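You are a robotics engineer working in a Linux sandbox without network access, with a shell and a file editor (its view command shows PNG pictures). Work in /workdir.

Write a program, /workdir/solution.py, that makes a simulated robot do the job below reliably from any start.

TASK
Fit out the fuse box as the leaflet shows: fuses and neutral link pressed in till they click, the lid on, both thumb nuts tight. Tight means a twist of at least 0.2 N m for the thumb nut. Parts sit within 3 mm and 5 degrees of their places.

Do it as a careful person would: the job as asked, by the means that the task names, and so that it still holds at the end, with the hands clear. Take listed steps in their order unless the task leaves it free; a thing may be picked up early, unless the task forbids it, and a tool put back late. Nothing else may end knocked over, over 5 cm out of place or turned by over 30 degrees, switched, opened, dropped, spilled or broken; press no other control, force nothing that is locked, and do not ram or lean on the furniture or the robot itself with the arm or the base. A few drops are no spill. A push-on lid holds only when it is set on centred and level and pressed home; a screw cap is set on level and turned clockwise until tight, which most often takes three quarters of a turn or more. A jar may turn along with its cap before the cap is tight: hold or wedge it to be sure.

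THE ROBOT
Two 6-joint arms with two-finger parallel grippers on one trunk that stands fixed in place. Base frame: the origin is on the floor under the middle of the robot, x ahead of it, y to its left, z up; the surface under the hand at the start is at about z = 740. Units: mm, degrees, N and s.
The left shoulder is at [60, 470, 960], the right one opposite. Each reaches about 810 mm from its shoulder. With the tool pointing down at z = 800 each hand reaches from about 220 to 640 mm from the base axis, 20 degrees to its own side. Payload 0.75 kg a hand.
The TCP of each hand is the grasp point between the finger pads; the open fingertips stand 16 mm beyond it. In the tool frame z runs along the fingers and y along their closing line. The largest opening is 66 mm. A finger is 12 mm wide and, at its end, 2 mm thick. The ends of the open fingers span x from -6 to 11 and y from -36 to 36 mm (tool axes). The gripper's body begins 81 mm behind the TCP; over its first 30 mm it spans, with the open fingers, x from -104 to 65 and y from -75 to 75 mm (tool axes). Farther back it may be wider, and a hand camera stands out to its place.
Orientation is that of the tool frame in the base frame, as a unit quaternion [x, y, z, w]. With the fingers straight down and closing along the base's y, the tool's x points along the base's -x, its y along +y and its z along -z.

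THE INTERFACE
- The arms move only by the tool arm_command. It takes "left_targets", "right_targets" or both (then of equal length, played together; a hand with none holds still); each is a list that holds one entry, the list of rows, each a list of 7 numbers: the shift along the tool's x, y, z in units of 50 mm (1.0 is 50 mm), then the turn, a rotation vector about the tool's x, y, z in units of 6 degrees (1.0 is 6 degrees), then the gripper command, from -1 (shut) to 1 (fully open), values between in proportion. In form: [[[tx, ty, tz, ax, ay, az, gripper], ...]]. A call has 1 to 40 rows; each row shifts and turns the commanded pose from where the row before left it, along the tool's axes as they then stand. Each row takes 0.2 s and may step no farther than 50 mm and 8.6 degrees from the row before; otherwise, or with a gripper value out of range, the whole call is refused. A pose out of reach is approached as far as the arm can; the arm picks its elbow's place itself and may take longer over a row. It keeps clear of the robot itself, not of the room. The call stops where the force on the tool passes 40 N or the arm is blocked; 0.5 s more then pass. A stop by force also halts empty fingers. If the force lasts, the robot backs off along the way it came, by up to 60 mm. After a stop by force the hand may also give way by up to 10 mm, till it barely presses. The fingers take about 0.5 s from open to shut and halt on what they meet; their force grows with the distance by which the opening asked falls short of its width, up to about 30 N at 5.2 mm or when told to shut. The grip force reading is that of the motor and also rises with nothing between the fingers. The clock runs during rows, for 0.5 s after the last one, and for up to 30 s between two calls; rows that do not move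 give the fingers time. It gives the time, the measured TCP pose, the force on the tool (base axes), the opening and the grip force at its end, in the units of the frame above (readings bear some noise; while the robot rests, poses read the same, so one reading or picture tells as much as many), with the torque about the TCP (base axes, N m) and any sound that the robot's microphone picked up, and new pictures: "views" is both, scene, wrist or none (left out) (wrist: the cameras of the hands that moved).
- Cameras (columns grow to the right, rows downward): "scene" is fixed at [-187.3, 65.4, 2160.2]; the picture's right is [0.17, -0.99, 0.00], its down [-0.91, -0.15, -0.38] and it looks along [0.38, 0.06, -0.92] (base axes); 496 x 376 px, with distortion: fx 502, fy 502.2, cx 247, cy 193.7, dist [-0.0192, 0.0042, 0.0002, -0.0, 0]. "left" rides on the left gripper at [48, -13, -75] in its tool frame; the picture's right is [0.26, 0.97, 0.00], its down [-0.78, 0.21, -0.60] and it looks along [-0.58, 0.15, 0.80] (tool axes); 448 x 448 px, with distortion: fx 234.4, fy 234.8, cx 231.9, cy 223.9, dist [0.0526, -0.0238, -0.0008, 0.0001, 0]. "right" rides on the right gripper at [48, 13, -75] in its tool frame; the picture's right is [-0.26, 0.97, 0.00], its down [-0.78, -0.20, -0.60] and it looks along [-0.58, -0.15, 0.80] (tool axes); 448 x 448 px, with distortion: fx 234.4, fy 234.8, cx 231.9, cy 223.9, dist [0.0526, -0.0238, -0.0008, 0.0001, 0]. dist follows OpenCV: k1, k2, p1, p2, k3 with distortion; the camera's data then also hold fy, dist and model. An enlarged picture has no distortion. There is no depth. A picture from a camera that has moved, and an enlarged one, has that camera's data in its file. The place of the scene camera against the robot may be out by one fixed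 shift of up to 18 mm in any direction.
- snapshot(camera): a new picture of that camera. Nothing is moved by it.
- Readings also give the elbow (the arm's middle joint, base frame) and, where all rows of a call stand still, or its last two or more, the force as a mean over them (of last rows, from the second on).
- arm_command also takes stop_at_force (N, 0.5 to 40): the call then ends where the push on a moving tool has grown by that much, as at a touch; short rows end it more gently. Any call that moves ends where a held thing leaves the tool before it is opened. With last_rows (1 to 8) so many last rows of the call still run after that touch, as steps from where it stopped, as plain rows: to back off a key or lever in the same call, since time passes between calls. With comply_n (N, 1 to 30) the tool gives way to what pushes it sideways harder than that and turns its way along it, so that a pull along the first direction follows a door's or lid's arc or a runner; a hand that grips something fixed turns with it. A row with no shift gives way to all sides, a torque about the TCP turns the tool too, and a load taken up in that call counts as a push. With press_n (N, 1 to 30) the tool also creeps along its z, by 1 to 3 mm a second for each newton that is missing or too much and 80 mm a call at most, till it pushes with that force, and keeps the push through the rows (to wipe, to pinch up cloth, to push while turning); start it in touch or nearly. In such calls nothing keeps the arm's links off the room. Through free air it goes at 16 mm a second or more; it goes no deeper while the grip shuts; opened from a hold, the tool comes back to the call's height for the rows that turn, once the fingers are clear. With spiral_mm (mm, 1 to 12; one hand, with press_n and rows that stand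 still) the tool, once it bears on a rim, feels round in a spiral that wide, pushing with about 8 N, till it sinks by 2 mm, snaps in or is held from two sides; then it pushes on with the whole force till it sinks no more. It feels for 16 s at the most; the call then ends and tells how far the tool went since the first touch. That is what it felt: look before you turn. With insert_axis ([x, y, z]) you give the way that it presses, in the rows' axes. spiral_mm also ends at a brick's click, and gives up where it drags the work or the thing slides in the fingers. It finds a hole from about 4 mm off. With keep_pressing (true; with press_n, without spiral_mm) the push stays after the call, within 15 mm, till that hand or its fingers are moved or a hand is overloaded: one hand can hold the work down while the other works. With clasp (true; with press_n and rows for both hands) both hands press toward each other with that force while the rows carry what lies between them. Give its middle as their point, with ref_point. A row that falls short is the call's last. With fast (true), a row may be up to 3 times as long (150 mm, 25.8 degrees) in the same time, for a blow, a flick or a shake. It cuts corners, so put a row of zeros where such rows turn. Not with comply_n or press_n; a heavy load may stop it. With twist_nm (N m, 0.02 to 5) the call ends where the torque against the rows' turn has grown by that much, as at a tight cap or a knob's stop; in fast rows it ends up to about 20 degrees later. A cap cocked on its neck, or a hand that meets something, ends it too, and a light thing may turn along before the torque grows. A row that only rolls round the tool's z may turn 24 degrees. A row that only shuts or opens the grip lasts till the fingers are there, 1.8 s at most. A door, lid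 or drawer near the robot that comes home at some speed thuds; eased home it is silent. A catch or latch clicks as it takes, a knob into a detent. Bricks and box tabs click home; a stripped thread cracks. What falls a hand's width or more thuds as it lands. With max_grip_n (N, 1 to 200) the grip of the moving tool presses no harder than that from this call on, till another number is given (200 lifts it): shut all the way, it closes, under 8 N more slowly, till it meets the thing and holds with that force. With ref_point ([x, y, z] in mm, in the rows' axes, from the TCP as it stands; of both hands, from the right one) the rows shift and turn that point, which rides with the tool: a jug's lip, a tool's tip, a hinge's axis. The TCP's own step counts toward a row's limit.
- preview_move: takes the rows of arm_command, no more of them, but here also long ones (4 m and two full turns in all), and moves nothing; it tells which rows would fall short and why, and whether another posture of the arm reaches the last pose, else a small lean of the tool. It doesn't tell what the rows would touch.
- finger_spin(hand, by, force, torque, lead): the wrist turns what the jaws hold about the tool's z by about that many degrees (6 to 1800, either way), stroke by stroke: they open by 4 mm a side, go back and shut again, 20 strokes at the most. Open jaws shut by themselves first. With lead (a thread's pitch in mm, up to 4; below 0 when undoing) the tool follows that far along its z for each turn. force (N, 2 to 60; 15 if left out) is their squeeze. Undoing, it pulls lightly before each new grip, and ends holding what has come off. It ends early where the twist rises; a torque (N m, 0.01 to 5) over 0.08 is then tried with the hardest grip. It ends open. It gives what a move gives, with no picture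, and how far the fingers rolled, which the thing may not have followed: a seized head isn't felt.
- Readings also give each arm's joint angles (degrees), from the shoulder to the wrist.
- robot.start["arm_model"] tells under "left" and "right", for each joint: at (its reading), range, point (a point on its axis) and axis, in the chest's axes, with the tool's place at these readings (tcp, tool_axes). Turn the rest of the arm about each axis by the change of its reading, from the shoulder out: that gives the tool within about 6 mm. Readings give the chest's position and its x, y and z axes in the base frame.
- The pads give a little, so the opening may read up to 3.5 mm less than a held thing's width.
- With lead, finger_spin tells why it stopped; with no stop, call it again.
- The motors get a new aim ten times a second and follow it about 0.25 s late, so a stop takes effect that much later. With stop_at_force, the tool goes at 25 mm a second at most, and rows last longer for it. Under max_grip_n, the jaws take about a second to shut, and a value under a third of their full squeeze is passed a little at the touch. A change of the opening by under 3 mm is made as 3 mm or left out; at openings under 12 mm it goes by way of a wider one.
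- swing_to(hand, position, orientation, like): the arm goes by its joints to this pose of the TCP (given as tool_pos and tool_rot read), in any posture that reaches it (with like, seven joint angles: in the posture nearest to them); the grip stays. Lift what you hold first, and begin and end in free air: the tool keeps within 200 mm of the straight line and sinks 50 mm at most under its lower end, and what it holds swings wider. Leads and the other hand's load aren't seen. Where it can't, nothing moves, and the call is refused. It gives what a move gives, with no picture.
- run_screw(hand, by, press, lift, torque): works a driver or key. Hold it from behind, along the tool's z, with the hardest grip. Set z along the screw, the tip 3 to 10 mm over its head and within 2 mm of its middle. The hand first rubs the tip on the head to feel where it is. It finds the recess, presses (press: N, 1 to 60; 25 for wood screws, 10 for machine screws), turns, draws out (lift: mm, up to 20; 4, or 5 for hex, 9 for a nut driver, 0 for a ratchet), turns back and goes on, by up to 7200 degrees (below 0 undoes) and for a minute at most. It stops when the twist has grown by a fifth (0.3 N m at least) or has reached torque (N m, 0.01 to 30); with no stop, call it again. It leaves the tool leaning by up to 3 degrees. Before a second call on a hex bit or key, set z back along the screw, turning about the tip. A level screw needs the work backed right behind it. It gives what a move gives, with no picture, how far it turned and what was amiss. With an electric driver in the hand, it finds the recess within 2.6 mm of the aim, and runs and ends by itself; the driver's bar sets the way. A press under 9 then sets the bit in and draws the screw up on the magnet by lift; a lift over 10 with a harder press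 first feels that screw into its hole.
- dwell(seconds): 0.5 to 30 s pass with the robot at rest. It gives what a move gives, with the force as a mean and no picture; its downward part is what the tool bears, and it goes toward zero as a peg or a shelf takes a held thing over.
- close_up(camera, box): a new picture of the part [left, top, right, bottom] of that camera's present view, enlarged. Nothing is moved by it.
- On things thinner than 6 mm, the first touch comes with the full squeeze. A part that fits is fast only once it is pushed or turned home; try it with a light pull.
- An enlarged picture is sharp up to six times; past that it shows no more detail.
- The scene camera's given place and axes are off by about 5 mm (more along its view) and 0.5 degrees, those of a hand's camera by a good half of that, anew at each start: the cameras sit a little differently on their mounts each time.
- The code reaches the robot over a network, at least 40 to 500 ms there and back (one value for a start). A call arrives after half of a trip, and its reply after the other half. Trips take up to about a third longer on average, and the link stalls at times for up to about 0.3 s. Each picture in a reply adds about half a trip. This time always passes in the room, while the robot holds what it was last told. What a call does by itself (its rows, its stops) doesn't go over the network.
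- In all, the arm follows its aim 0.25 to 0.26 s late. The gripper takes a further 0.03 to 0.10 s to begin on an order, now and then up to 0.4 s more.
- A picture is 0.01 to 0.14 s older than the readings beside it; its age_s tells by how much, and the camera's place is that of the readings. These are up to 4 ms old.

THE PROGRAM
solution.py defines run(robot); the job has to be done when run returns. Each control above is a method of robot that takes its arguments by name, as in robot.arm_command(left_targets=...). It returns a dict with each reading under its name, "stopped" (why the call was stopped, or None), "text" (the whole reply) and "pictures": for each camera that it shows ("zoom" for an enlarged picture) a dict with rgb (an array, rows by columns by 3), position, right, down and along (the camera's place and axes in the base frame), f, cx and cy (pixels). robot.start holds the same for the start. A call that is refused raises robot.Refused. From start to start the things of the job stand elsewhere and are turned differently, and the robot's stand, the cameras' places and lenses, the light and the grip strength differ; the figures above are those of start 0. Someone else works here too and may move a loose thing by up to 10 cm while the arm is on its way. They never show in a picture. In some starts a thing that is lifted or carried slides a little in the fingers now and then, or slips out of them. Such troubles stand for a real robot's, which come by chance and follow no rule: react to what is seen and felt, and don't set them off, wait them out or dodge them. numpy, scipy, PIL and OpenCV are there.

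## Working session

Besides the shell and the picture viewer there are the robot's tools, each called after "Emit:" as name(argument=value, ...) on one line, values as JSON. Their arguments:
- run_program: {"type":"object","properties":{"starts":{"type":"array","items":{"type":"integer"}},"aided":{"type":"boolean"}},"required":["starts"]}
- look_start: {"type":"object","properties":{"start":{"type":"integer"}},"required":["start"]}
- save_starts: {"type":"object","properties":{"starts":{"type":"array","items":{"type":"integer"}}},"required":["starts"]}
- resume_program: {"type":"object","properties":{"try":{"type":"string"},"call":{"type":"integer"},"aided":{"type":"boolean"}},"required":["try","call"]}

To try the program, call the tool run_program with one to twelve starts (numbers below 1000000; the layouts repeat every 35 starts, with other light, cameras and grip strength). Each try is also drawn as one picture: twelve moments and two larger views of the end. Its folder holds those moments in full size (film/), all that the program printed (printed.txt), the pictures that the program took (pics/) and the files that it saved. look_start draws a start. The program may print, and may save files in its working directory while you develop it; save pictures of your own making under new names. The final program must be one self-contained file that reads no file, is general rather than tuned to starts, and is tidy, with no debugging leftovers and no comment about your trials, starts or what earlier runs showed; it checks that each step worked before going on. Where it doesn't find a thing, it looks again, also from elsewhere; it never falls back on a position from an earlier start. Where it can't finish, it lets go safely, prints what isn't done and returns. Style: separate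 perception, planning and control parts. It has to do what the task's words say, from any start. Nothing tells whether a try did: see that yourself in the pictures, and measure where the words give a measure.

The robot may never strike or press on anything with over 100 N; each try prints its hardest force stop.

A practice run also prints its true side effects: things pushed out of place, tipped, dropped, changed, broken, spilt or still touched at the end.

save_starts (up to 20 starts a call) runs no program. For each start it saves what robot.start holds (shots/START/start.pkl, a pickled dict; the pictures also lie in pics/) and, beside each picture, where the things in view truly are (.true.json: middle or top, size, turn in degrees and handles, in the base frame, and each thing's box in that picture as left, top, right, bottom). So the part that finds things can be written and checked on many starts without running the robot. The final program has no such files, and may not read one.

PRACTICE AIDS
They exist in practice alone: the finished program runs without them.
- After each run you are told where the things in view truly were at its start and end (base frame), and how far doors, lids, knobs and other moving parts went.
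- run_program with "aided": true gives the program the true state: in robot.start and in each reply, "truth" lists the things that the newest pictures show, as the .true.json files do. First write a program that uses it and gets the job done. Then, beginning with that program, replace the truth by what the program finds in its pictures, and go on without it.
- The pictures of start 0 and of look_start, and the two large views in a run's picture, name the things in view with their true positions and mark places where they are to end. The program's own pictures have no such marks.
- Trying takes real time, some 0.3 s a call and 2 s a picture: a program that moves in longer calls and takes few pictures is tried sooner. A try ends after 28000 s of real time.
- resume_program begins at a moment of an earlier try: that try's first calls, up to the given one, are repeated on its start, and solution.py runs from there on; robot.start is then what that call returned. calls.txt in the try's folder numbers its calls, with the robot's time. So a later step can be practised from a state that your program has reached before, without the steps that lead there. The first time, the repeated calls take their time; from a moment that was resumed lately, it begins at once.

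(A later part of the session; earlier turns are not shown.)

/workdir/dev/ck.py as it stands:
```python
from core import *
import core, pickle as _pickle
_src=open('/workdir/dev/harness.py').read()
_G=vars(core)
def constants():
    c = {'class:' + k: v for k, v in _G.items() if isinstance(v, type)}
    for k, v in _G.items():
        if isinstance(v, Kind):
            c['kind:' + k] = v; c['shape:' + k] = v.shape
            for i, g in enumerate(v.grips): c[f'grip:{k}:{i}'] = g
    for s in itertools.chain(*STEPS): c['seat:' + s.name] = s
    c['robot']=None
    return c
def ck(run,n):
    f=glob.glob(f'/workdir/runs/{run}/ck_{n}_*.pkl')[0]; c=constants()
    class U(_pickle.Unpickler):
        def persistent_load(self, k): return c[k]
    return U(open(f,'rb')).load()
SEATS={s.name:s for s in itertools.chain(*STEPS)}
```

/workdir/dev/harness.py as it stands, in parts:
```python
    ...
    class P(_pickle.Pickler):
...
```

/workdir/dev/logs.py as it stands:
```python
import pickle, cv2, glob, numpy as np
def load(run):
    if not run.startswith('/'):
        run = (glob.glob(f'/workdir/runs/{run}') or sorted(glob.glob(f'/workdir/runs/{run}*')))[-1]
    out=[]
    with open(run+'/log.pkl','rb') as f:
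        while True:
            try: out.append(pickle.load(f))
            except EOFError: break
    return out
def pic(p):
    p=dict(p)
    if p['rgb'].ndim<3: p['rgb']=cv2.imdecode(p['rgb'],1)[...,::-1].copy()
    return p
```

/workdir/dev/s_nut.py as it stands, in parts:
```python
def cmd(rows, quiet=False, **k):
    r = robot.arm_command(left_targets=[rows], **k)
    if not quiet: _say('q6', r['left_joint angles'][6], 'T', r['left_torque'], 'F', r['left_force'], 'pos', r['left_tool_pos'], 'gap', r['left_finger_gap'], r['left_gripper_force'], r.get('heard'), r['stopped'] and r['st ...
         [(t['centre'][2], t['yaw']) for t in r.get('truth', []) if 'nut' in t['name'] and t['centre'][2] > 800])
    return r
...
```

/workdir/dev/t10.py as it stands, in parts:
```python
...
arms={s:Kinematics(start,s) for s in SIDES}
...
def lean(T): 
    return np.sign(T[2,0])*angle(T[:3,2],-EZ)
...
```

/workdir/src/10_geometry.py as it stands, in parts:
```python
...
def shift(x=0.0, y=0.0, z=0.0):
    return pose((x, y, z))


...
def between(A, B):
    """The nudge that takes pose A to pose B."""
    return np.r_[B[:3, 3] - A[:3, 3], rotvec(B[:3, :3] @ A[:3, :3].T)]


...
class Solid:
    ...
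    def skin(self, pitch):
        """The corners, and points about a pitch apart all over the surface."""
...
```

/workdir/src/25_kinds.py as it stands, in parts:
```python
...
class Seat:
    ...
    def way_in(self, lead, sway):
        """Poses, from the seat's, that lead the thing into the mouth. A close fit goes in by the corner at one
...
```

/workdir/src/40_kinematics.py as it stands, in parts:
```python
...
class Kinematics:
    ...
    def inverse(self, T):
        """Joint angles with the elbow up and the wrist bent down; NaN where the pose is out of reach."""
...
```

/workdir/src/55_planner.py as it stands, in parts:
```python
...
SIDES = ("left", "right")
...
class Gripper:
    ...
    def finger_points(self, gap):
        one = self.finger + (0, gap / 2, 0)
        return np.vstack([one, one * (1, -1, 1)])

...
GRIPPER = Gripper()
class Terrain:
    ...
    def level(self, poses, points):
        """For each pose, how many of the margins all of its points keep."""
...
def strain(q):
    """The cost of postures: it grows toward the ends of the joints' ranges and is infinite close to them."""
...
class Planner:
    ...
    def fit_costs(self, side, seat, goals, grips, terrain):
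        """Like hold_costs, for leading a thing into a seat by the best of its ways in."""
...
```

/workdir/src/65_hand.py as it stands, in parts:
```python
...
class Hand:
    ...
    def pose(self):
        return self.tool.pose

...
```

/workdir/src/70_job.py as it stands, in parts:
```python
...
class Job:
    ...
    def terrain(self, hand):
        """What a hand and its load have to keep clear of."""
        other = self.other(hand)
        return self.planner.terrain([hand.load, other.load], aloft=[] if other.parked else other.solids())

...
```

```bash
cd /workdir
for s in 12 17; do echo "== $s"; n=$(grep -n "TROUBLE no way" runs/024_start$s/dev.txt | head -1 | cut -d: -f1); sed -n "$((n-62)),$((n+3))p" runs/024_start$s/dev.txt | grep -v "fuse box\|see  fuse\|grommet\|link" | cut -c1-190; done
```

```text
== 12
 393  1562s     l rows  1 at [420.5  56.6 847.2] miss [1.  0.5 0.8 0.1 0.1 0.1] F [-4.   5.1  0.7] gap 1.8  
 394  1570s     l rows 18 at [423.   56.2 824.3] miss [ 0.   0.1  1.6 -0.2 -0.1  0.1] F [ 1.5 -2.6 -0.8] gap 1.8 push [0. 0. 0.] 
 395  1572s       see  partition#15       sup 0.72 n 240 d [-0.2 -0.4 -0.5  0.1 -0.1 -0.2]
 396  1575s       see  partition#15       sup 0.48 n 221 d [ 0.6 -0.3 -0.  -0.  -0.3  0. ]
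 396  1575s    RECEIVES True [-0.4  0.4  8.5  0.2  0.1  0.1]
 396  1575s   press left
 397  1580s     l rows  2 at [422.8  56.1 818.9] miss [-0.3  0.   0.1 -0.1 -0.2  0.2] F [-1.8  3.2  0. ] gap 1.8 push [0. 0. 0.] 
 398  1584s     l rows  3 at [422.9  56.5 815.5] miss [-0.2  0.4  0.7 -0.2 -0.1  0.3] F [-0.3  0.4  0.6] gap 1.8 push [-0. -0. -4.] 
 399  1587s     l rows  6 at [423.3  56.3 814.5] miss [ 0.4 -0.1 -1.  -0.4 -0.3  0.2] F [ 6.8 -8.9 10.6] gap 1.8 push [ -0.  -0. -12.] 
 400  1590s     l rows  3 at [423.7  56.1 814.7] miss [ 0.4 -0.2  0.2 -0.1  0.   0.1] F [ 0.1 -0.1 -0.3] gap 1.8 push [0. 0. 0.] 
 401  1591s       see  partition#15       sup 0.71 n 218 d [-1.1 -0.  -0.  -0.   0.4 -0.2]
 402  1594s       see  partition#15       sup 0.53 n 151 d [ 0.6 -0.2  0.  -0.   0.1  0. ]
 402  1594s    HOLDS 0.65 True [-0.8  0.8 -1.2  0.8  0.1  0.5]
 402  1594s    PRESSED partition 1 [-0.8  0.8 -1.2  0.8  0.1  0.5] clicks 0
 402  1594s   release left
 403  1597s   withdraw left
 404  1599s     l rows  4 at [423.5  57.2 838. ] miss [-1.   1.2 -1.9  0.3  0.3 -0.3] F [-2.4  1.8 -0.6] gap 13.8  
 404  1599s   inspect left
 405  1601s       see  partition#15       sup 0.77 n 252 d [-0.4 -0.5 -0.6  0.8 -0.3 -0.5]
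 406  1602s       see  partition#15       sup 0.54 n 240 d [ 0.5 -0.9  0.1  0.5  0.7  0.7]
 406  1602s    HOLDS 1.0 True [-0.7  1.8 -1.3 -0.3 -0.1  0.9]
 406  1602s    HOLDS 1.0 True [-0.7  1.8 -1.3 -0.3 -0.1  0.9]
 407  1611s TAKE right partition#16 [ 514.5 -132.2  778.8] width 3 lean -50 q [ 51.4  36.8 102.2 -86.6  37.6 126.2]
 407  1611s   park left
 408  1623s     l rows 29 at [ 220.5  760.6 1099.9] miss [ 0.6  0.4 -0.3  0.4  0.2  0.2] F [1.4 1.2 1.2] gap 13.8  
 410  1630s     r rows 26 at [ 433.4 -135.3  871.7] miss [ 0.3 -0.4  1.5  0.1 -0.1 -0.2] F [ 0.7 -0.5 -0.7] gap 16.8  
 411  1631s       see  partition#16       sup 0.65 n 294 d [-0.2  0.4 -0.9  0.3  0.1  0.1]
 411  1631s       see  partition#17       sup 0.75 n 316 d [ 0.1  0.5 -0.9  0.2  0.1  0.1]
 412  1634s     r rows  5 at [ 476.8 -135.2  833.1] miss [ 0.3 -1.5 -0.4  0.  -0.4 -0.4] F [ 1.1  1.7 -1.9] gap 16.8  
 413  1635s       see  partition#16       sup 0.59 n 282 d [ 0.1 -0.4  0.1  0.1 -0.1 -0. ]
 413  1635s       see+ partition#16       sup 0.58 n 285 d [ 1.2 -0.6 -0.   0.1 -0.   0. ]
 413  1636s       see  partition#17       sup 0.76 n 215 d [ 0.7 -0.1  0.1  0.2 -0.2 -0. ]
 414  1639s     r rows  5 at [ 477.4 -133.1  810.5] miss [ 0.8  0.6  0.9  0.2 -0.1  0. ] F [ 2.1  1.6 -2.1] gap 16.8  
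 415  1641s    shut 1.8 33.1
 415  1641s   withdraw right
 416  1645s     r rows  4 at [ 479.  -133.5  842.3] miss [ 1.5 -0.4  1.5  0.3 -0.3 -0.6] F [ 3.2  4.2 -2. ] gap 1.8  
 416  1645s   hand_over right
 417  1653s     r rows 14 at [252.9 -63.1 963. ] miss [-0.8 -2.1 -0.3 -0.1 -0.   0. ] F [-0.6 -1.8 -2.5] gap 1.8  
 418  1656s       see  partition#16       sup 0.70 n 206 d [ 0.1  0.2 -0.1 -0.   0.1  0.1]
 420  1672s     l rows 26 at [ 324.9   58.5 1065.9] miss [ 2.  -0.6  1.   0.2  0.1  0.5] F [-1.7  0.2 -1.7] gap 22.8  
 421  1677s     l rows  5 at [ 299.5   17.8 1009.8] miss [ 0.2 -0.2  1.8  0.   0.1  0.6] F [-2.1  2.6 -2.1] gap 22.8  
 422  1678s       see  partition#16       sup 0.76 n 284 d [-2.   0.9  0.8 -0.3  0.1 -0.1]
 423  1683s     l rows  6 at [282.9  -7.4 973.6] miss [-0.5 -0.1  1.2 -0.1 -0.2  0. ] F [ 0.   1.1 -0.3] gap 22.8  
 424  1685s       see  partition#16       sup 0.77 n 273 d [-0.6  0.1  0.4 -0.2  0.1 -0.4]
 425  1689s     l rows  4 at [274.4 -21.9 948.4] miss [-0.1  0.8 -2.9  0.4  0.2  0.2] F [-0.7  1.1 -1.6] gap 22.8  
 426  1692s     l rows  1 at [275.7 -22.  949.8] miss [ 1.   0.6 -1.7  0.   0.1  0.1] F [-1.8  3.1 -2.5] gap 22.8  
 427  1695s     l rows  1 at [273.8 -21.9 949.9] miss [-1.   0.7 -1.6  0.4  0.1 -0.2] F [ 1.3 -1.1 -1.2] gap 22.8  
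 428  1697s     l rows  1 at [275.  -22.9 951.1] miss [ 0.3 -0.3 -0.4 -0.  -0.1 -0. ] F [ 2.1 -3.6 -0.8] gap 22.8  
 429  1699s    shut 1.8 33.6
 431  1708s     r rows  6 at [ 235.9  -91.6 1025.1] miss [ 0.1  0.8 -0.2 -0.1 -0.   0.2] F [-1.6 -2.  -1.5] gap 19.8  
 431  1708s   park right
 432  1721s     r rows 26 at [ 215.4 -765.5 1099.7] miss [-5.3 -4.7 -0.1 -0.  -0.1 -0.1] F [-0.3  0.7 -1.4] gap 19.8  
 433  1726s TROUBLE no way to bring a partition to its seat
 433  1726s   recover
 433  1726s   withdraw left
 434  1735s     l rows  3 at [274.3 -21.3 972.5] miss [-0.3  1.1  0.9  0.   0.1  0. ] F [-1.6  3.4 -1.4] gap 1.8  
== 17
 351  1382s   hover right
 353  1398s     r rows 40 at [419.2  64.4 846. ] miss [ 0.9 -3.5 -2.1 -0.6  0.4 -0.4] F [-3.3 -2.2 -3. ] gap 43.2  
 355  1407s     r rows  3 at [417.4  67.4 833.9] miss [-0.9 -0.8 -0.1  0.   0.2 -0.3] F [ 0.4  0.4 -1.6] gap 43.2  
 357  1413s     r rows  1 at [418.9  69.  835. ] miss [ 0.5  0.7  2.1  0.4 -0.2  0. ] F [ 5.4  5.2 -0.9] gap 43.2  
 358  1415s     r rows  1 at [418.3  67.9 831.8] miss [-0.1 -0.4 -1.1 -0.   0.   0. ] F [ 0.9  0.  -2.7] gap 43.2  
 359  1419s     r rows  4 at [418.2  68.1 816. ] miss [-0.2 -0.2 -2.9 -0.2  0.2 -0. ] F [-2.  -1.9 -3.4] gap 43.2 push [0. 0. 0.] 
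 360  1421s    RECEIVES True [ 0.4  0.4 15.5  0.2 -0.2 -0. ]
 360  1421s   press right
 361  1425s     r rows  5 at [417.6  69.2 803. ] miss [-0.9  0.9 -0.3  0.2  0.1  0.3] F [-2.8 -0.6 -2.7] gap 43.2 push [0. 0. 0.] 
 362  1428s     r rows  1 at [417.4  69.3 803.5] miss [-1.1  1.   0.5  0.2  0.2  0.2] F [-3.2 -1.3 -2. ] gap 43.2 push [0. 0. 0.] 
 363  1431s     r rows  3 at [418.2  68.7 800.1] miss [-0.3  0.4  0.8  0.1  0.  -0.2] F [0.7 0.  2.6] gap 43.3 push [-0. -0. -4.] ['heard: snap']
 364  1435s     r rows  6 at [418.4  68.6 799.9] miss [ 0.2 -0.1 -0.2  0.3 -0.1  0.1] F [ 5.5  6.9 22.5] gap 43.2 push [ -0.  -0. -26.] 
 365  1438s     r rows  3 at [418.2  68.7 800.1] miss [-0.2  0.1  0.2 -0.1  0.1  0.1] F [-2.7 -0.4 -3.9] gap 43.2 push [0. 0. 0.] 
 366  1440s   release right
 367  1442s   withdraw right
 368  1444s     r rows  4 at [417.9  70.8 835.9] miss [-0.5  1.7  5.2  0.1 -0.1 -0. ] F [-0.4 -1.3  0.2] gap 50.2  
 369  1455s TAKE right partition#16 [509.8 -84.3 779. ] width 3 lean -40 q [ 51.6  41.3  85.8 -54.   36.5  93.5]
 369  1455s   park left
 371  1467s     r rows 20 at [452.8 -86.3 880.3] miss [ 0.8  0.8 -0.7  0.1 -0.1  0.2] F [ 1.1  1.2 -1.5] gap 17.2  
 372  1468s       see  partition#16       sup 0.64 n 300 d [ 0.1  0.1 -0.1  0.1  0.1  0. ]
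 372  1468s       see  partition#15       sup 0.14 n 250 d [-0.9  1.8 -0.1 -0.7  0.  -0.8]
 372  1468s       see  partition#17       sup 0.68 n 319 d [ 0.2 -0.1 -0.1 -0.  -0.  -0. ]
 373  1471s     r rows  5 at [486.7 -86.5 834. ] miss [-0.5 -0.9 -1.6  0.1  0.3 -0. ] F [-2.4 -4.1 -1.3] gap 17.2  
 374  1472s       see  partition#16       sup 0.63 n 288 d [ 0.1  0.1  0.1  0.1 -0.1  0.1]
 374  1472s       see  partition#15       sup 0.46 n 220 d [-2.4  2.8  2.5 -2.5 -0.  -0.7]
 374  1472s       see  partition#17       sup 0.74 n 228 d [-0.1  0.2 -1.1  0.2 -0.4 -0.1]
 375  1476s     r rows  5 at [487.  -87.3 811.6] miss [-0.2 -1.6 -1.9 -0.2  0.2 -0.2] F [-2.8 -3.2 -1. ] gap 17.2  
 376  1478s     r rows  1 at [489.9 -82.9 816.2] miss [ 2.7  2.8  2.7  0.6 -0.4 -0. ] F [ 1.1  0.7 -0.3] gap 17.2  
 377  1479s     r rows  1 at [489.1 -84.8 814.8] miss [ 1.9  0.9  1.3  0.5 -0.3 -0.2] F [ 3.1  5.6 -0.9] gap 17.2  
 378  1481s    shut 2.0 28.2
 378  1481s   withdraw right
 379  1485s     r rows  4 at [489.5 -84.1 846.3] miss [ 0.3  1.2  1.5  0.2  0.1 -0.1] F [-0.4 -0.9 -0.6] gap 2.0  
 379  1485s   hand_over right
 380  1493s     r rows 13 at [254.9 -57.9 960.2] miss [-0.9 -0.5 -0.6 -0.1  0.2  0.1] F [2.1 4.4 0.7] gap 2.0  
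 381  1496s       see  partition#16       sup 0.67 n 242 d [-0.1 -0.4 -0.4 -0.6 -0.1  0.4]
 383  1511s     l rows 26 at [ 325.7   66.5 1063.7] miss [ 1.8 -0.   1.   0.1 -0.1  0.4] F [ 3.8 -3.6  2.5] gap 23.4  
 384  1515s     l rows  5 at [ 300.    24.5 1005.6] miss [-0.2  0.5  0.3  0.1  0.3 -0.1] F [-1.7  1.  -1.7] gap 23.4  
 385  1517s       see  partition#16       sup 0.54 n 305 d [-0.5 -1.3  0.   0.1 -0.2 -0.4]
 385  1517s       see+ partition#16       sup 0.59 n 305 d [-2.2 -3.7  0.2 -3.1  1.9 -0.1]
 386  1522s     l rows  6 at [283.9  -1.1 970.7] miss [-1.2  2.6  0.8  0.1  0.2  0.1] F [-0.5  1.  -1.6] gap 23.4  
 387  1524s       see  partition#16       sup 0.60 n 253 d [-0.4 -0.1 -0.4 -0.3  0.7  0.2]
 388  1527s     l rows  4 at [276.8 -17.8 946.5] miss [ 0.5  1.6 -1.6 -0.  -0.1  0.1] F [-1.4  1.  -1.8] gap 23.4  
 389  1530s     l rows  1 at [275.1 -18.1 946.4] miss [-1.3  1.3 -1.9  0.3  0.3 -0.3] F [-1.7  2.3  0.2] gap 23.4  
 390  1532s     l rows  1 at [278.1 -20.1 948.1] miss [ 1.7 -0.7 -0.1 -0.1 -0.4  0.3] F [-0.5 -0.9  0.2] gap 23.4  
 391  1535s     l rows  1 at [276.1 -18.8 946.1] miss [-0.3  0.6 -2.2 -0.  -0.  -0.1] F [ 4.4 -6.4  0.4] gap 23.4  
 392  1537s    shut 2.0 27.8
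 394  1543s     r rows  6 at [ 237.   -92.2 1021.8] miss [ 0.6 -2.9  1.1 -0.1  0.   0. ] F [0.9 0.9 0.8] gap 19.9  
 394  1543s   park right
 395  1553s     r rows 26 at [ 223.  -762.4 1094.4] miss [ 2.9 -2.5 -5.6  0.6  0.5  0.1] F [ 1.4 -1.6 -2.2] gap 19.9  
 396  1557s TROUBLE no way to bring a partition to its seat
 396  1557s   recover
 396  1557s   withdraw left
 397  1563s     l rows  3 at [275.2 -17.  964.8] miss [-0.9  1.2 -1.8  0.4  0.2 -0.1] F [-1.1  2.3 -2.2] gap 2.0  
```

```bash
cd /workdir/dev; ls ../runs/024_start12/ck_4* ../runs/024_start17/ck_3[6-9]*; cat > t30.py <<'EOF'
from ck import *
from t10 import lean
np.set_printoptions(precision=1, suppress=True, linewidth=170)
run,name=sys.argv[1],sys.argv[2]; seat=SEATS[name]
jobs=[ck(run,int(n)) for n in sys.argv[3:]]
hand=[h for h in jobs[-1].hands.values() if h.load][0]; g=hand.grip; idx=jobs[-1].world.things.index(hand.load)
parts=[so.skin(10) for so in GRIPPER.BODY]
print('grip',seat.kind.grips.index(g),g.pose[:3,3],g.cost,g.fits)
for job in jobs:
    W=job.world; P=job.planner; t=W.things[idx]; ter=P.terrain([t]); print('box',W.box.pose[:3,3],between(np.eye(4),W.box.pose)[3:])
    goals=[W.box.pose@seat.pose@tw for tw in t.kind.twins]
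    fc={s:P.fit_costs(s,seat,goals,t.kind.grips,ter) for s in SIDES}
    print({s:np.sort(fc[s].min(axis=0))[:6] for s in SIDES}, fc[hand.side][:,seat.kind.grips.index(g)])
    for G in goals:
        row=[]
        for off in [np.eye(4)]+[seat.way_in(e,0)[4] for e in seat.LEAD_COSTS][:2]:
            T=G@off@g.pose; q=P.arms[hand.side].inverse(T)
            row.append(f"{strain(q):4.1f} r{np.isfinite(P.arms[hand.side].inverse(shift(z=40)@T)[2]):d} b{''.join(str(ter.level(T,p)[0]) for p in parts)} f{ter.level(T,GRIPPER.finger_points(g.to_leave))[0]} q{q}")
        print('  ',f'{lean(G@g.pose):4.0f}',' | '.join(row))
EOF
export OMP_NUM_THREADS=1; python3 t30.py 024_start12 'partition 2' 407 433; python3 t30.py 024_start17 'partition 1' 369 396
```

```text
../runs/024_start12/ck_407_926.8.pkl
../runs/024_start12/ck_433_992.8.pkl
../runs/024_start12/ck_435_998.0.pkl
../runs/024_start12/ck_437_1003.0.pkl
../runs/024_start12/ck_439_1008.1.pkl
../runs/024_start12/ck_441_1013.3.pkl
../runs/024_start12/ck_443_1018.5.pkl
../runs/024_start12/ck_47_133.1.pkl
../runs/024_start17/ck_369_833.0.pkl
../runs/024_start17/ck_396_896.1.pkl
../runs/024_start17/ck_398_901.1.pkl
grip 15 [ 8.8  0.  66.8] 0.0 True
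box [422.4 104.  740.1] [-0.   0.1  0.4]
{'left': array([0.8, 0.8, 1.8, 1.8, 1.8, 1.8]), 'right': array([inf, inf, inf, inf, inf, inf])} [3.9 inf]
     20  1.5 r1 b5555 f1 q[39.7 56.  49.  12.8 90.6 38.5] |  0.2 r1 b5555 f5 q[41.1 49.8 56.1  9.8 85.5 39.7] |  5.0 r1 b5555 f5 q[ 38.5  60.5  37.9  15.9 101.4  39.3]
     20  0.0 r1 b5555 f0 q[  52.1   34.5   90.6  -22.6   44.7 -112.8] |  0.0 r1 b5555 f5 q[  50.1   34.    85.8  -14.5   51.6 -121.3] |  0.0 r1 b5555 f4 q[  54.1   31.4   93.7  -30.    43.7 -105.6]
box [422.6 104.3 740.1] [0.  0.1 0.4]
{'left': array([0.8, 0.8, 1.8, 1.8, 1.8, 1.8]), 'right': array([inf, inf, inf, inf, inf, inf])} [inf inf]
     20  1.5 r1 b5555 f0 q[39.7 56.  49.1 12.8 90.6 38.5] |  0.2 r1 b5555 f5 q[41.  49.8 56.1  9.8 85.4 39.7] |  5.0 r1 b5555 f4 q[ 38.4  60.5  37.9  15.9 101.4  39.3]
     20  0.0 r1 b5555 f0 q[  52.    34.5   90.6  -22.6   44.7 -112.8] |  0.0 r1 b5555 f5 q[  50.1   34.    85.9  -14.5   51.6 -121.3] |  0.0 r1 b5555 f5 q[  54.    31.4   93.7  -30.    43.7 -105.6]
grip 61 [26.   0.  65.1] 1.0 True
box [418.3 152.3 740.6] [ 0.  -0.2  0.3]
{'left': array([0.8, 0.8, 1.8, 1.8, 1.8, 1.8]), 'right': array([inf, inf, inf, inf, inf, inf])} [inf 4.9]
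     30  inf r0 b5555 f0 q[37.1  nan  nan  nan  nan  nan] |  6.3 r1 b5555 f4 q[ 38.2  61.7  34.9  15.4 102.7  39.4] |  inf r0 b5555 f4 q[36. nan nan nan nan nan]
     30  0.0 r1 b5555 f1 q[ 57.7  31.8  99.7 -42.3  39.4 -90.8] |  0.0 r1 b5555 f4 q[  55.6   29.8   96.1  -30.5   43.7 -103.7] |  0.0 r1 b5555 f4 q[ 59.8  29.7 102.1 -50.4  40.7 -82.7]
box [418.3 152.3 740.6] [ 0.  -0.2  0.3]
{'left': array([0.8, 0.8, 1.8, 1.8, 1.8, 1.8]), 'right': array([inf, inf, inf, inf, inf, inf])} [inf inf]
     30  inf r0 b5555 f0 q[37.1  nan  nan  nan  nan  nan] |  6.3 r1 b5555 f4 q[ 38.2  61.7  34.9  15.4 102.7  39.4] |  inf r0 b5555 f4 q[36. nan nan nan nan nan]
     30  0.0 r1 b5555 f0 q[ 57.7  31.8  99.7 -42.3  39.4 -90.8] |  0.0 r1 b5555 f4 q[  55.6   29.9   96.1  -30.5   43.7 -103.7] |  0.0 r1 b5555 f4 q[ 59.8  29.7 102.1 -50.4  40.7 -82.7]
```

```bash
cd /workdir; cat > dev/around.sh <<'EOF'
#!/bin/sh
# around.sh RUN PATTERN BEFORE AFTER [NTH]
f=/workdir/runs/$1/dev.txt; n=$(grep -n "$2" $f | sed -n "${5:-1}p" | cut -d: -f1)
sed -n "$((n-$3)),$((n+$4))p" $f | grep -v "see  fuse box" | sed 's/  */ /g; s/\[ /[/g' | cut -c1-${W:-175}
EOF
chmod +x dev/around.sh; echo == 1; dev/around.sh 024_start1 TROUBLE 22 14; echo == 15; dev/around.sh 024_start15 TROUBLE 22 30; grep -n -i "stopped" runs/024_start15/calls.txt | cut -c1-200 | head
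```

```text
== 1
 108 526s HOLDS 0.65 True [-0.2 -0.3 -0.7 -0. -0.5 0.3]
 108 526s PRESSED near grommet [-0.2 -0.3 -0.7 -0. -0.5 0.3] clicks 0
 108 526s release left
 109 530s withdraw left
 110 532s l rows 4 at [334.3 89.7 803.7] miss [1.5 -1.3 0.5 -0.4 -0.1 0.2] F [1.9 -1.2 -1.3] gap 25.1 
 110 532s inspect left
 111 535s see wide grommet#12 sup 0.68 n 553 d [-0.4 0.3 0.3 0. 1. -0.2]
 111 535s HOLDS 1.0 True [-0.3 -0.5 -0.6 -0.8 -0.5 0.1]
 111 535s HOLDS 1.0 True [-0.3 -0.5 -0.6 -0.8 -0.5 0.1]
 112 539s TAKE left fuse#10 [288.6 215.2 763.9] width 28.2 lean 0 q [47.7 20.7 122.7 -0.2 38.2 -52.2]
 112 539s park right
 114 546s l rows 8 at [288.7 211.4 861. ] miss [0.7 -0.5 1.9 -0.3 -0. 0.5] F [0.8 -0.7 0. ] gap 42.1 
 115 548s see fuse#10 sup 0.33 n 505 d [2. 0.1 -0.6 -0.2 0. 0.8]
 115 548s see+ fuse#10 sup 0.33 n 504 d [2.1 0.1 -0.5 -0.2 -0. 0.9]
 115 549s SPOT fuse#10 [283. 216.8 754.5] up [0. 1. -0.] yaw -101
 116 557s TAKE right fuse#11 [344.3 -433.4 754.5] width 55.8 lean 40 q [-15.7 19.5 157.6 123.8 34.9 5.8]
 116 557s park left
 117 566s l rows 22 at [218.6 761.3 1099.3] miss [-1.5 1.2 -0.8 -0.2 -0.1 0.3] F [-0.6 -0.3 -0.4] gap 42.1 
 119 572s r rows 14 at [300.6 -466.8 888.9] miss [-1.1 -1.9 1.7 -0.2 -0.5 0.1] F [-2. 0.1 2.6] gap 66.0 
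 120 573s see fuse#11 sup 0.63 n 641 d [0.5 -0.5 -0.4 -0.1 -0.2 -1.2]
 121 576s TROUBLE the right arm was held up
 121 576s recover
 121 576s withdraw right
 123 579s r rows 7 at [323.1 -450.9 869. ] miss [2.8 -0.1 1.4 -0.4 -0.3 -0.2] F [1.2 -0.8 -0.8] gap 66.0 
 123 579s unload
 123 579s survey
 123 579s park left
 123 579s park right
 124 584s r rows 15 at [220. -760. 1102.] miss [-0. 0. 2.1 0.1 -0.1 -0.2] F [0.1 -0.5 0.6] gap 66.0 
 131 590s see leaflet#0 sup 0.82 n 189 d [-1.3 -0.7 2.1 -0. -0.1 0.1]
 131 590s see rack#1 sup 0.77 n 472 d [0.5 0. -1.3 0.1 -0. 0.1]
 131 591s see green cover#3 sup 0.72 n 632 d [-0.1 0.1 0.6 0.1 0.1 0.4]
 131 591s see yellow cover#4 sup 0.72 n 646 d [1. -0.1 -1. 0. -0.1 0.7]
 131 591s see lid#5 sup 0.74 n 900 d [-0.4 -0.1 1. 0.2 -0.1 0.2]
 131 591s see neutral link#6 sup 0.72 n 395 d [-0.1 -0.4 -0.9 -0. 0. -0. ]
== 15
 506 1917s see green cover#3 sup 0.48 n 377 d [0.1 -0.3 -0. 0.1 0.1 0. ]
 506 1917s see+ green cover#3 sup 0.50 n 381 d [0.1 0.2 -0.7 -1. 0.6 -0.2]
 506 1917s HOLDS 0.65 True [-0.1 -0. 1.1 -0. -0.2 0. ]
 506 1917s PRESSED green cover [-0.1 -0. 1.1 -0. -0.2 0. ] clicks 0
 506 1917s release left
 507 1920s withdraw left
 508 1923s l rows 4 at [486.7 197.6 823. ] miss [2.1 0. 0.3 0. -0.3 0.1] F [9.4 -5.1 -0.5] gap 50.9 
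 508 1923s inspect left
 509 1924s see green cover#3 sup 0.57 n 464 d [0.5 -0.4 -0.6 -0. -0.7 -0.2]
 509 1924s see+ green cover#3 sup 0.58 n 464 d [0.6 -0.4 -0.7 -0.2 -1.1 -0.3]
 509 1924s HOLDS 1.0 True [-0.4 -0.4 0.7 -0.5 -0.2 -0.2]
 509 1924s HOLDS 1.0 True [-0.4 -0.4 0.7 -0.5 -0.2 -0.2]
 510 1927s TAKE left yellow cover#4 [399.3 -60.5 752.5] width 11.4 lean -20 q [53.2 55.8 58.6 13.3 48.9 -40. ]
 510 1927s park right
 512 1933s l rows 17 at [396.1 -25.9 846.2] miss [0.8 -0.3 0.9 0.1 0. 0.1] F [0.8 -0.7 -0.9] gap 25.9 
 513 1934s see yellow cover#4 sup 0.93 n 517 d [0.1 -0.2 0.9 -0. 0. -0. ]
 514 1937s l rows 5 at [397.8 -44.5 791.7] miss [0.2 -0.1 2. 0. 0. 0.2] F [-2.6 3.8 -1.3] gap 25.9 
 515 1938s see yellow cover#4 sup 0.89 n 591 d [-0.3 0. 1. 0.2 0.2 0.1]
 516 1941s l rows 5 at [397.2 -44.1 766.4] miss [-0.3 0.4 -2.4 0.2 -0.1 0.1] F [1.5 -2.2 -3.3] gap 25.9 
 517 1943s shut 18.7 33.0
 517 1943s TROUBLE the fingers didn't close on the yellow cover
 517 1943s recover
 518 1944s withdraw left
 519 1947s l rows 4 at [398.4 -45.7 798.8] miss [1.2 -1.3 1.6 -0.3 -0. -0.2] F [6.5 -8.6 -0.6] gap 25.7 
 519 1947s unload
 519 1947s survey
 519 1947s park left
 520 1955s l rows 34 at [215.5 754.7 1104. ] miss [-4.5 -5.1 3.1 0.3 -0. -0.2] F [0.1 1.9 0.7] gap 25.7 
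 520 1955s park right
 534 1966s see leaflet#0 sup 0.58 n 232 d [0.6 3.3 -1.1 0. 0.1 0.1]
 534 1967s see+ leaflet#0 sup 0.59 n 232 d [0.1 3.4 -0.2 0.1 0.1 0.2]
 534 1967s see rack#1 sup 0.73 n 900 d [0.1 0.2 -0.1 0. -0.1 -0.1]
 534 1967s see yellow cover#4 sup 0.77 n 633 d [-0.1 0. -1. 0.1 -0.1 0.1]
 534 1967s see lid#5 sup 0.67 n 900 d [0.4 0.1 1.1 0.3 -0.4 -0.1]
 534 1967s see thumb nut#7 sup 0.85 n 127 d [-0.2 0.3 -1.4 0.1 0. -0.1]
 534 1968s see thumb nut#8 sup 0.89 n 125 d [0.4 -0.3 -0.6 0.1 -0.2 0. ]
 534 1968s sweep
 535 1973s TAKE right yellow cover#4 [399.3 -60.5 752.5] width 11.4 lean 0 q [52. 50.6 66.7 -2.9 61.3 -46.4]
 535 1973s park left
 537 1982s r rows 29 at [398.5 -59. 846.5] miss [-0.3 -2.1 -2.1 -0.5 0.2 0.4] F [-2.9 -2.9 -1. ] gap 25.7 
 538 1983s see yellow cover#4 sup 0.82 n 536 d [-0.6 -0.6 0.7 0. 0. 0.1]
 539 1987s r rows 5 at [398.6 -57.2 790.1] miss [-0.3 -0.2 0.5 0. 0. -0.7] F [0.5 1. -1.1] gap 25.7 
 540 1988s see yellow cover#4 sup 0.79 n 596 d [-0.3 0.1 0.4 -0.1 0. 0.1]
 541 1991s r rows 5 at [398. -58.5 768. ] miss [-0.8 -1.5 -0.7 -0.3 0. 0.6] F [-4.7 -5.6 -0.5] gap 25.7 
 542 1992s r rows 1 at [399.1 -57.8 768.6] miss [0.3 -0.8 -0.1 -0.1 0.2 -0.4] F [-4.7 -5.7 0.6] gap 25.7 
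 543 1994s shut 10.8 33.3
 543 1994s withdraw right
 544 1997s r rows 3 at [400. -58.3 787.8] miss [0.1 -0.9 -0.9 -0.2 0.1 -0.2] F [-4.2 -4.9 -1.2] gap 10.8 
 544 1997s put_down right
```

```bash
cd /workdir/dev; python3 - <<'EOF'
from logs import *
L=load('024_start1')
for k,name,kw,r in L:
    if k in (119,121,122,123) and isinstance(r,dict): print(k,name,r['text'][:700].replace('\n',' | '),'\n')
L=load('024_start15')
for k,name,kw,r in L:
    if isinstance(r,dict) and r.get('stopped') and 'torque' not in r['stopped'] and 'twist' not in r['stopped']: print(k,name,r['stopped'],r['left_force'],r['right_force'])
EOF
grep -n "TROUBLE" ../runs/024_start15/dev.txt
```

```text
119 arm_command clock: 283.0 | left_tool_pos: [210.4, 757.6, 1097.1] | left_tool_rot: [-0.095, 0.995, -0.015, -0.007] | left_force: [0.3, 1.3, 2.1] | left_torque: [-0.01, 0.11, 0.01] | left_finger_gap: 42.1 | left_gripper_force: 0.0 | left_joint angles: [-62.5, -5.1, 0.0, 88.8, 0.1, 98.1, -51.6] | left_elbow: [75.1, 499.2, 1264.0] | right_tool_pos: [302.0, -471.0, 885.0] | right_tool_rot: [0.899, 0.282, 0.324, -0.089] | right_force: [-2.0, 0.1, 2.6] | right_torque: [0.17, 0.06, 0.2] | right_finger_gap: 66.0 | right_gripper_force: 0.1 | right_joint angles: [-27.1, -20.4, 0.0, 158.2, 62.3, 38.2, 68.4] | right_elbow: [15.9, -448.0, 1261.9] | right joints allow a turn about the tool's z of: [100.0, -240.0] | chest position: [-0.0, -0.0, 959.9] | ch 

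121 arm_command clock: 285.5 | left_tool_pos: [210.3, 757.6, 1097.1] | left_tool_rot: [-0.095, 0.995, -0.015, -0.007] | left_force: [1.3, 1.2, -0.3] | left_torque: [-0.02, 0.08, 0.05] | left_finger_gap: 42.1 | left_gripper_force: 0.0 | left_joint angles: [-62.5, -5.1, 0.0, 88.8, 0.2, 98.1, -51.7] | left_elbow: [75.1, 499.2, 1264.0] | right_tool_pos: [313.7, -454.3, 810.6] | right_tool_rot: [0.906, 0.283, 0.302, -0.094] | right_force: [-3.3, -0.7, 3.0] | right_torque: [0.18, -0.13, 0.12] | right_finger_gap: 66.0 | right_gripper_force: 0.0 | right_joint angles: [-18.6, 2.8, 0.0, 159.9, 102.5, 29.5, 28.8] | right_elbow: [129.9, -493.8, 1256.9] | right hand out of reach, approached as far as the arm can: row 7 (row 7: the arm would meet the rob 

123 arm_command clock: 288.0 | left_tool_pos: [210.3, 757.6, 1097.1] | left_tool_rot: [-0.095, 0.995, -0.015, -0.007] | left_force: [1.1, 0.6, 0.6] | left_torque: [-0.03, 0.05, 0.0] | left_finger_gap: 42.1 | left_gripper_force: 0.0 | left_joint angles: [-62.5, -5.1, 0.0, 88.8, 0.2, 98.1, -51.7] | left_elbow: [75.1, 499.2, 1264.0] | right_tool_pos: [322.3, -455.6, 864.2] | right_tool_rot: [0.903, 0.278, 0.317, -0.084] | right_force: [1.2, -0.8, -0.8] | right_torque: [-0.08, 0.03, 0.02] | right_finger_gap: 66.0 | right_gripper_force: 0.0 | right_joint angles: [-18.1, -12.7, 0.0, 157.5, 75.1, 29.5, 61.6] | right_elbow: [52.9, -468.2, 1266.0] | right joints allow a turn about the tool's z of: [110.0, -230.0] | chest position: [-0.0, -0.0, 959.9] |  

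638 arm_command stopped in row 4 (left hand): the force on the tool passed its limit at 40 N (the readings are from after the stop); the commanded pose is now the measured one [-1.9, 0.7, -1.1] [0.8, 0.1, -0.1]
849: 517  1943s TROUBLE the fingers didn't close on the yellow cover
```

```bash
cd /workdir; echo == 17; dev/around.sh 024_start17 TROUBLE 42 4; dev/around.sh 024_start17 TROUBLE 0 60 | grep -v "see" | head -30
```

```text
== 17
 105 472s see wide grommet#12 sup 0.68 n 467 d [-0.1 -0.1 -0.6 0. 0.3 -0.2]
 106 475s l rows 1 at [322.6 163.6 812.3] miss [-1.4 -0.3 -1.1 0.1 0.2 -0.3] F [-1. 1. -2.1] gap 16.2 
 107 478s l rows 1 at [323.7 165.1 812.3] miss [-0.3 1.3 -1. 0.5 -0. 0.3] F [-1.6 0.8 -2.1] gap 16.2 
 108 480s l rows 1 at [324.1 163.4 814.2] miss [0.2 -0.5 0.8 -0. 0.4 0.1] F [-1. 1.3 -1.4] gap 16.2 
 109 490s l rows 18 at [325.6 158.8 796.3] miss [1.5 -2.3 4.4 -0.7 -0.3 0.2] F [-2.1 3.1 7.3] gap 16.2 push [0. 0. 0.] 
 110 491s see wide grommet#12 sup 0.66 n 457 d [-0.1 -0.3 -0.2 -0.1 0.3 -0.2]
 110 491s RECEIVES True [-2.9 -1.6 15.6 -0.2 0.8 0.1]
 110 491s press left
 111 497s l rows 5 at [326.9 158.4 795.7] miss [2.9 -3. 11.8 -1.2 -0.5 0.3] F [-7.3 9.4 14.9] gap 16.2 push [0. 0. 0.] 
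 112 501s l rows 5 at [327.3 158.4 794.8] miss [3.2 -2.8 10.8 -1.5 -0.8 0.5] F [-7.5 7.4 16.3] gap 16.4 push [0. 0. 0.] 
 113 507s l rows 8 at [328.8 157.2 793.1] miss [4.8 -4.1 13.2 -1.4 -1.3 -0.6] F [-6.1 9.9 23.4] gap 16.5 push [-0. -0. -4.] 
 114 511s l rows 6 at [328.6 157.4 792.8] miss [-0.2 0.2 -0.3 -0.1 0.4 0.6] F [-0.3 -0.4 18.6] gap 16.4 push [-0. -0. -26.] 
 115 515s l rows 3 at [329.5 155.9 794.2] miss [0.9 -1.5 1.4 -0.3 -0.2 -0.2] F [2.1 -1.7 0.2] gap 16.4 push [0. 0. 0.] 
 116 517s see wide grommet#12 sup 0.64 n 474 d [-0.3 -0.5 2.3 0. 0.3 -0.8]
 116 517s HOLDS 0.65 False [-6.8 -5.8 14.4 -1. 2.1 -0.5]
 117 521s l rows 3 at [323.7 158.5 795. ] miss [-0.4 -3.1 1.4 -0.2 -0.5 -0.2] F [3.3 -4.8 -0.5] gap 16.4 push [-0. -0. -4.] 
 118 526s l rows 6 at [322.8 161.4 790.4] miss [-0.9 3. -4.6 0.4 0.2 -0.3] F [1.3 -1.1 20.2] gap 16.2 push [-0. -0. -32.] 
 119 529s l rows 3 at [323.3 160.2 791.5] miss [0.5 -1.1 1. -0.3 -0.1 -0.2] F [-1.8 -0.4 -0.6] gap 16.2 push [0. 0. 0.] 
 120 531s see wide grommet#12 sup 0.54 n 385 d [0.3 -0.9 1.8 -0.6 -0. -0.9]
 120 531s see+ wide grommet#12 sup 0.60 n 434 d [0.3 -1.7 1.9 -3. 0.1 -1.1]
 120 531s HOLDS 0.65 False [-2.2 0.5 11.9 -0.5 0.8 -1.1]
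 121 536s l rows 3 at [323.7 159.8 791.7] miss [-0.1 -2.2 1. -0.1 0. -0.2] F [-2.5 0.5 2.7] gap 16.2 push [-0. -0. -4.] 
 122 540s l rows 6 at [323.6 160.9 789.2] miss [-0.2 1.2 -2.6 -0. 0.2 -0. ] F [3.4 -4.8 24.7] gap 16.2 push [-0. -0. -37.] 
 123 543s l rows 3 at [323.2 160.9 790. ] miss [-0.3 -0.1 0.8 0.1 0.2 -0.2] F [-2.2 1.2 -0.6] gap 16.2 push [0. 0. 0.] 
 124 545s see wide grommet#12 sup 0.52 n 387 d [0.5 -1.1 1.5 -0.2 -0. -0.5]
 124 546s see+ wide grommet#12 sup 0.51 n 389 d [0.4 -0.5 2. 1.8 0.2 -0.5]
 124 546s HOLDS 0.65 False [-1.8 0.8 10.6 0.3 0.3 -0.6]
 125 551s l rows 3 at [323.7 161. 790. ] miss [-0. -1.6 1. -0.2 0.2 0.2] F [1.5 -2.7 2.6] gap 16.2 push [-0. -0. -4.] 
 126 556s l rows 6 at [323.4 160.6 789.2] miss [-0.3 -0.4 -0.8 0.1 -0.1 -0.1] F [6.7 -7.8 27.9] gap 16.2 push [-0. -0. -42.] 
 127 559s l rows 3 at [324. 160.5 789.9] miss [0.6 -0.1 0.8 -0.1 0.1 -0. ] F [3. -1.7 -1.5] gap 16.2 push [0. 0. 0.] 
 128 560s see wide grommet#12 sup 0.51 n 383 d [0.3 -0.6 1.3 -0.1 0.1 -0.2]
 128 561s see+ wide grommet#12 sup 0.61 n 471 d [0.2 -5.8 6.2 -18.5 -0.1 -0.2]
 128 561s HOLDS 0.65 False [-7.9 -0.3 16.5 0.1 18.6 -0.3]
 129 567s l rows 5 at [324.3 156.3 797.2] miss [0.7 -3.6 3.8 -0.7 0.2 0.3] F [-0.1 -1.1 9.5] gap 16.2 push [-0. -0. -4.] 
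 130 570s l rows 3 at [323.8 156.3 797.5] miss [-0.5 -0. 0.2 -0.1 0.3 0.1] F [0.3 -0.8 -1.4] gap 16.2 push [0. 0. 0.] 
 130 570s HOLDS 1.5 False [-4.1 0. 19.7 0.4 0.8 0.5]
 130 570s TROUBLE the wide grommet didn't go home
 130 570s recover
 130 570s withdraw left
 131 573s l rows 3 at [324.6 153.3 818. ] miss [0.8 -2.8 0.5 -0.4 0.3 -0.5] F [3.8 -2.9 -0.2] gap 16.2 
 131 573s unload
 130 570s TROUBLE the wide grommet didn't go home
 130 570s recover
 130 570s withdraw left
 131 573s l rows 3 at [324.6 153.3 818. ] miss [0.8 -2.8 0.5 -0.4 0.3 -0.5] F [3.8 -2.9 -0.2] gap 16.2 
 131 573s unload
 131 574s put_down left
 132 579s l rows 10 at [254.1 198. 798.7] miss [-0.3 -0.1 0.7 -0.2 0.2 -0.1] F [-1.2 0.8 -1. ] gap 16.2 
 134 587s l rows 6 at [255.4 196.6 775.6] miss [0.8 -1.8 2.1 -0.5 -0.2 -0.3] F [-0.7 0.1 -1.5] gap 16.2 
 135 592s l rows 5 at [254.4 193.8 768.7] miss [-0.2 -4.6 4.7 -0.6 -0.6 0. ] F [-3.1 0.6 5.6] gap 16.2 push [0. 0. 0.] 
 135 592s release left
 136 595s withdraw left
 137 597s l rows 4 at [256.2 192.1 794.4] miss [1.6 -0.7 0.4 0. -0.1 0.2] F [2.5 -3. -1.3] gap 32.2 
 137 597s survey
 137 597s park left
 138 604s l rows 25 at [225.2 759.8 1102.2] miss [5.4 -0.4 2.1 0.5 -0.2 -0.4] F [1.5 0.6 1.8] gap 32.2 
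 138 604s park right
 150 618s sweep
 151 622s TAKE left wide grommet#12 [251.2 186.2 752.8] width 17.9 lean -20 q [44.7 21.9 128.2 39.8 28.7 -109.3]
 151 622s park right
 153 634s l rows 42 at [260.8 204.8 846.1] miss [-0.6 0.3 0.2 -0.1 -0.1 0.1] F [-0.5 -0.6 -1.6] gap 32.2 
 155 640s l rows 5 at [251. 189.7 789.8] miss [-1.5 1.3 -0.8 0.2 0.3 -0. ] F [1.3 -0.6 -1.6] gap 32.2 
 157 647s l rows 5 at [253. 189.4 768.3] miss [0.7 1. -0.7 0.4 -0.1 0.2] F [0.1 -0.7 -3.4] gap 32.2 
 158 649s shut 16.2 27.4
 158 649s withdraw left
 159 652s l rows 3 at [252.6 188.6 790.3] miss [-0.2 0.2 1.3 0. -0.1 -0.1] F [-0.1 1.6 0.1] gap 16.2 
 159 652s FIT left near grommet lean -20 q [43.5 25.4 117.8 32.9 24.6 -74.8] offsets [-0.2 -0.2 0. 0.2 2.1 -0.4]
 159 652s enter left
 159 652s hover left
 160 659s l rows 11 at [323.8 151.8 827.5] miss [-0.3 0. -0.8 -0.1 0.3 -0.1] F [-0.5 -0.7 -1.6] gap 16.2 
 162 667s l rows 3 at [324.1 151.3 813.7] miss [0.4 -0.6 -1.2 -0.2 0.2 -0.4] F [1.7 -2.1 -1. ] gap 16.2 
```

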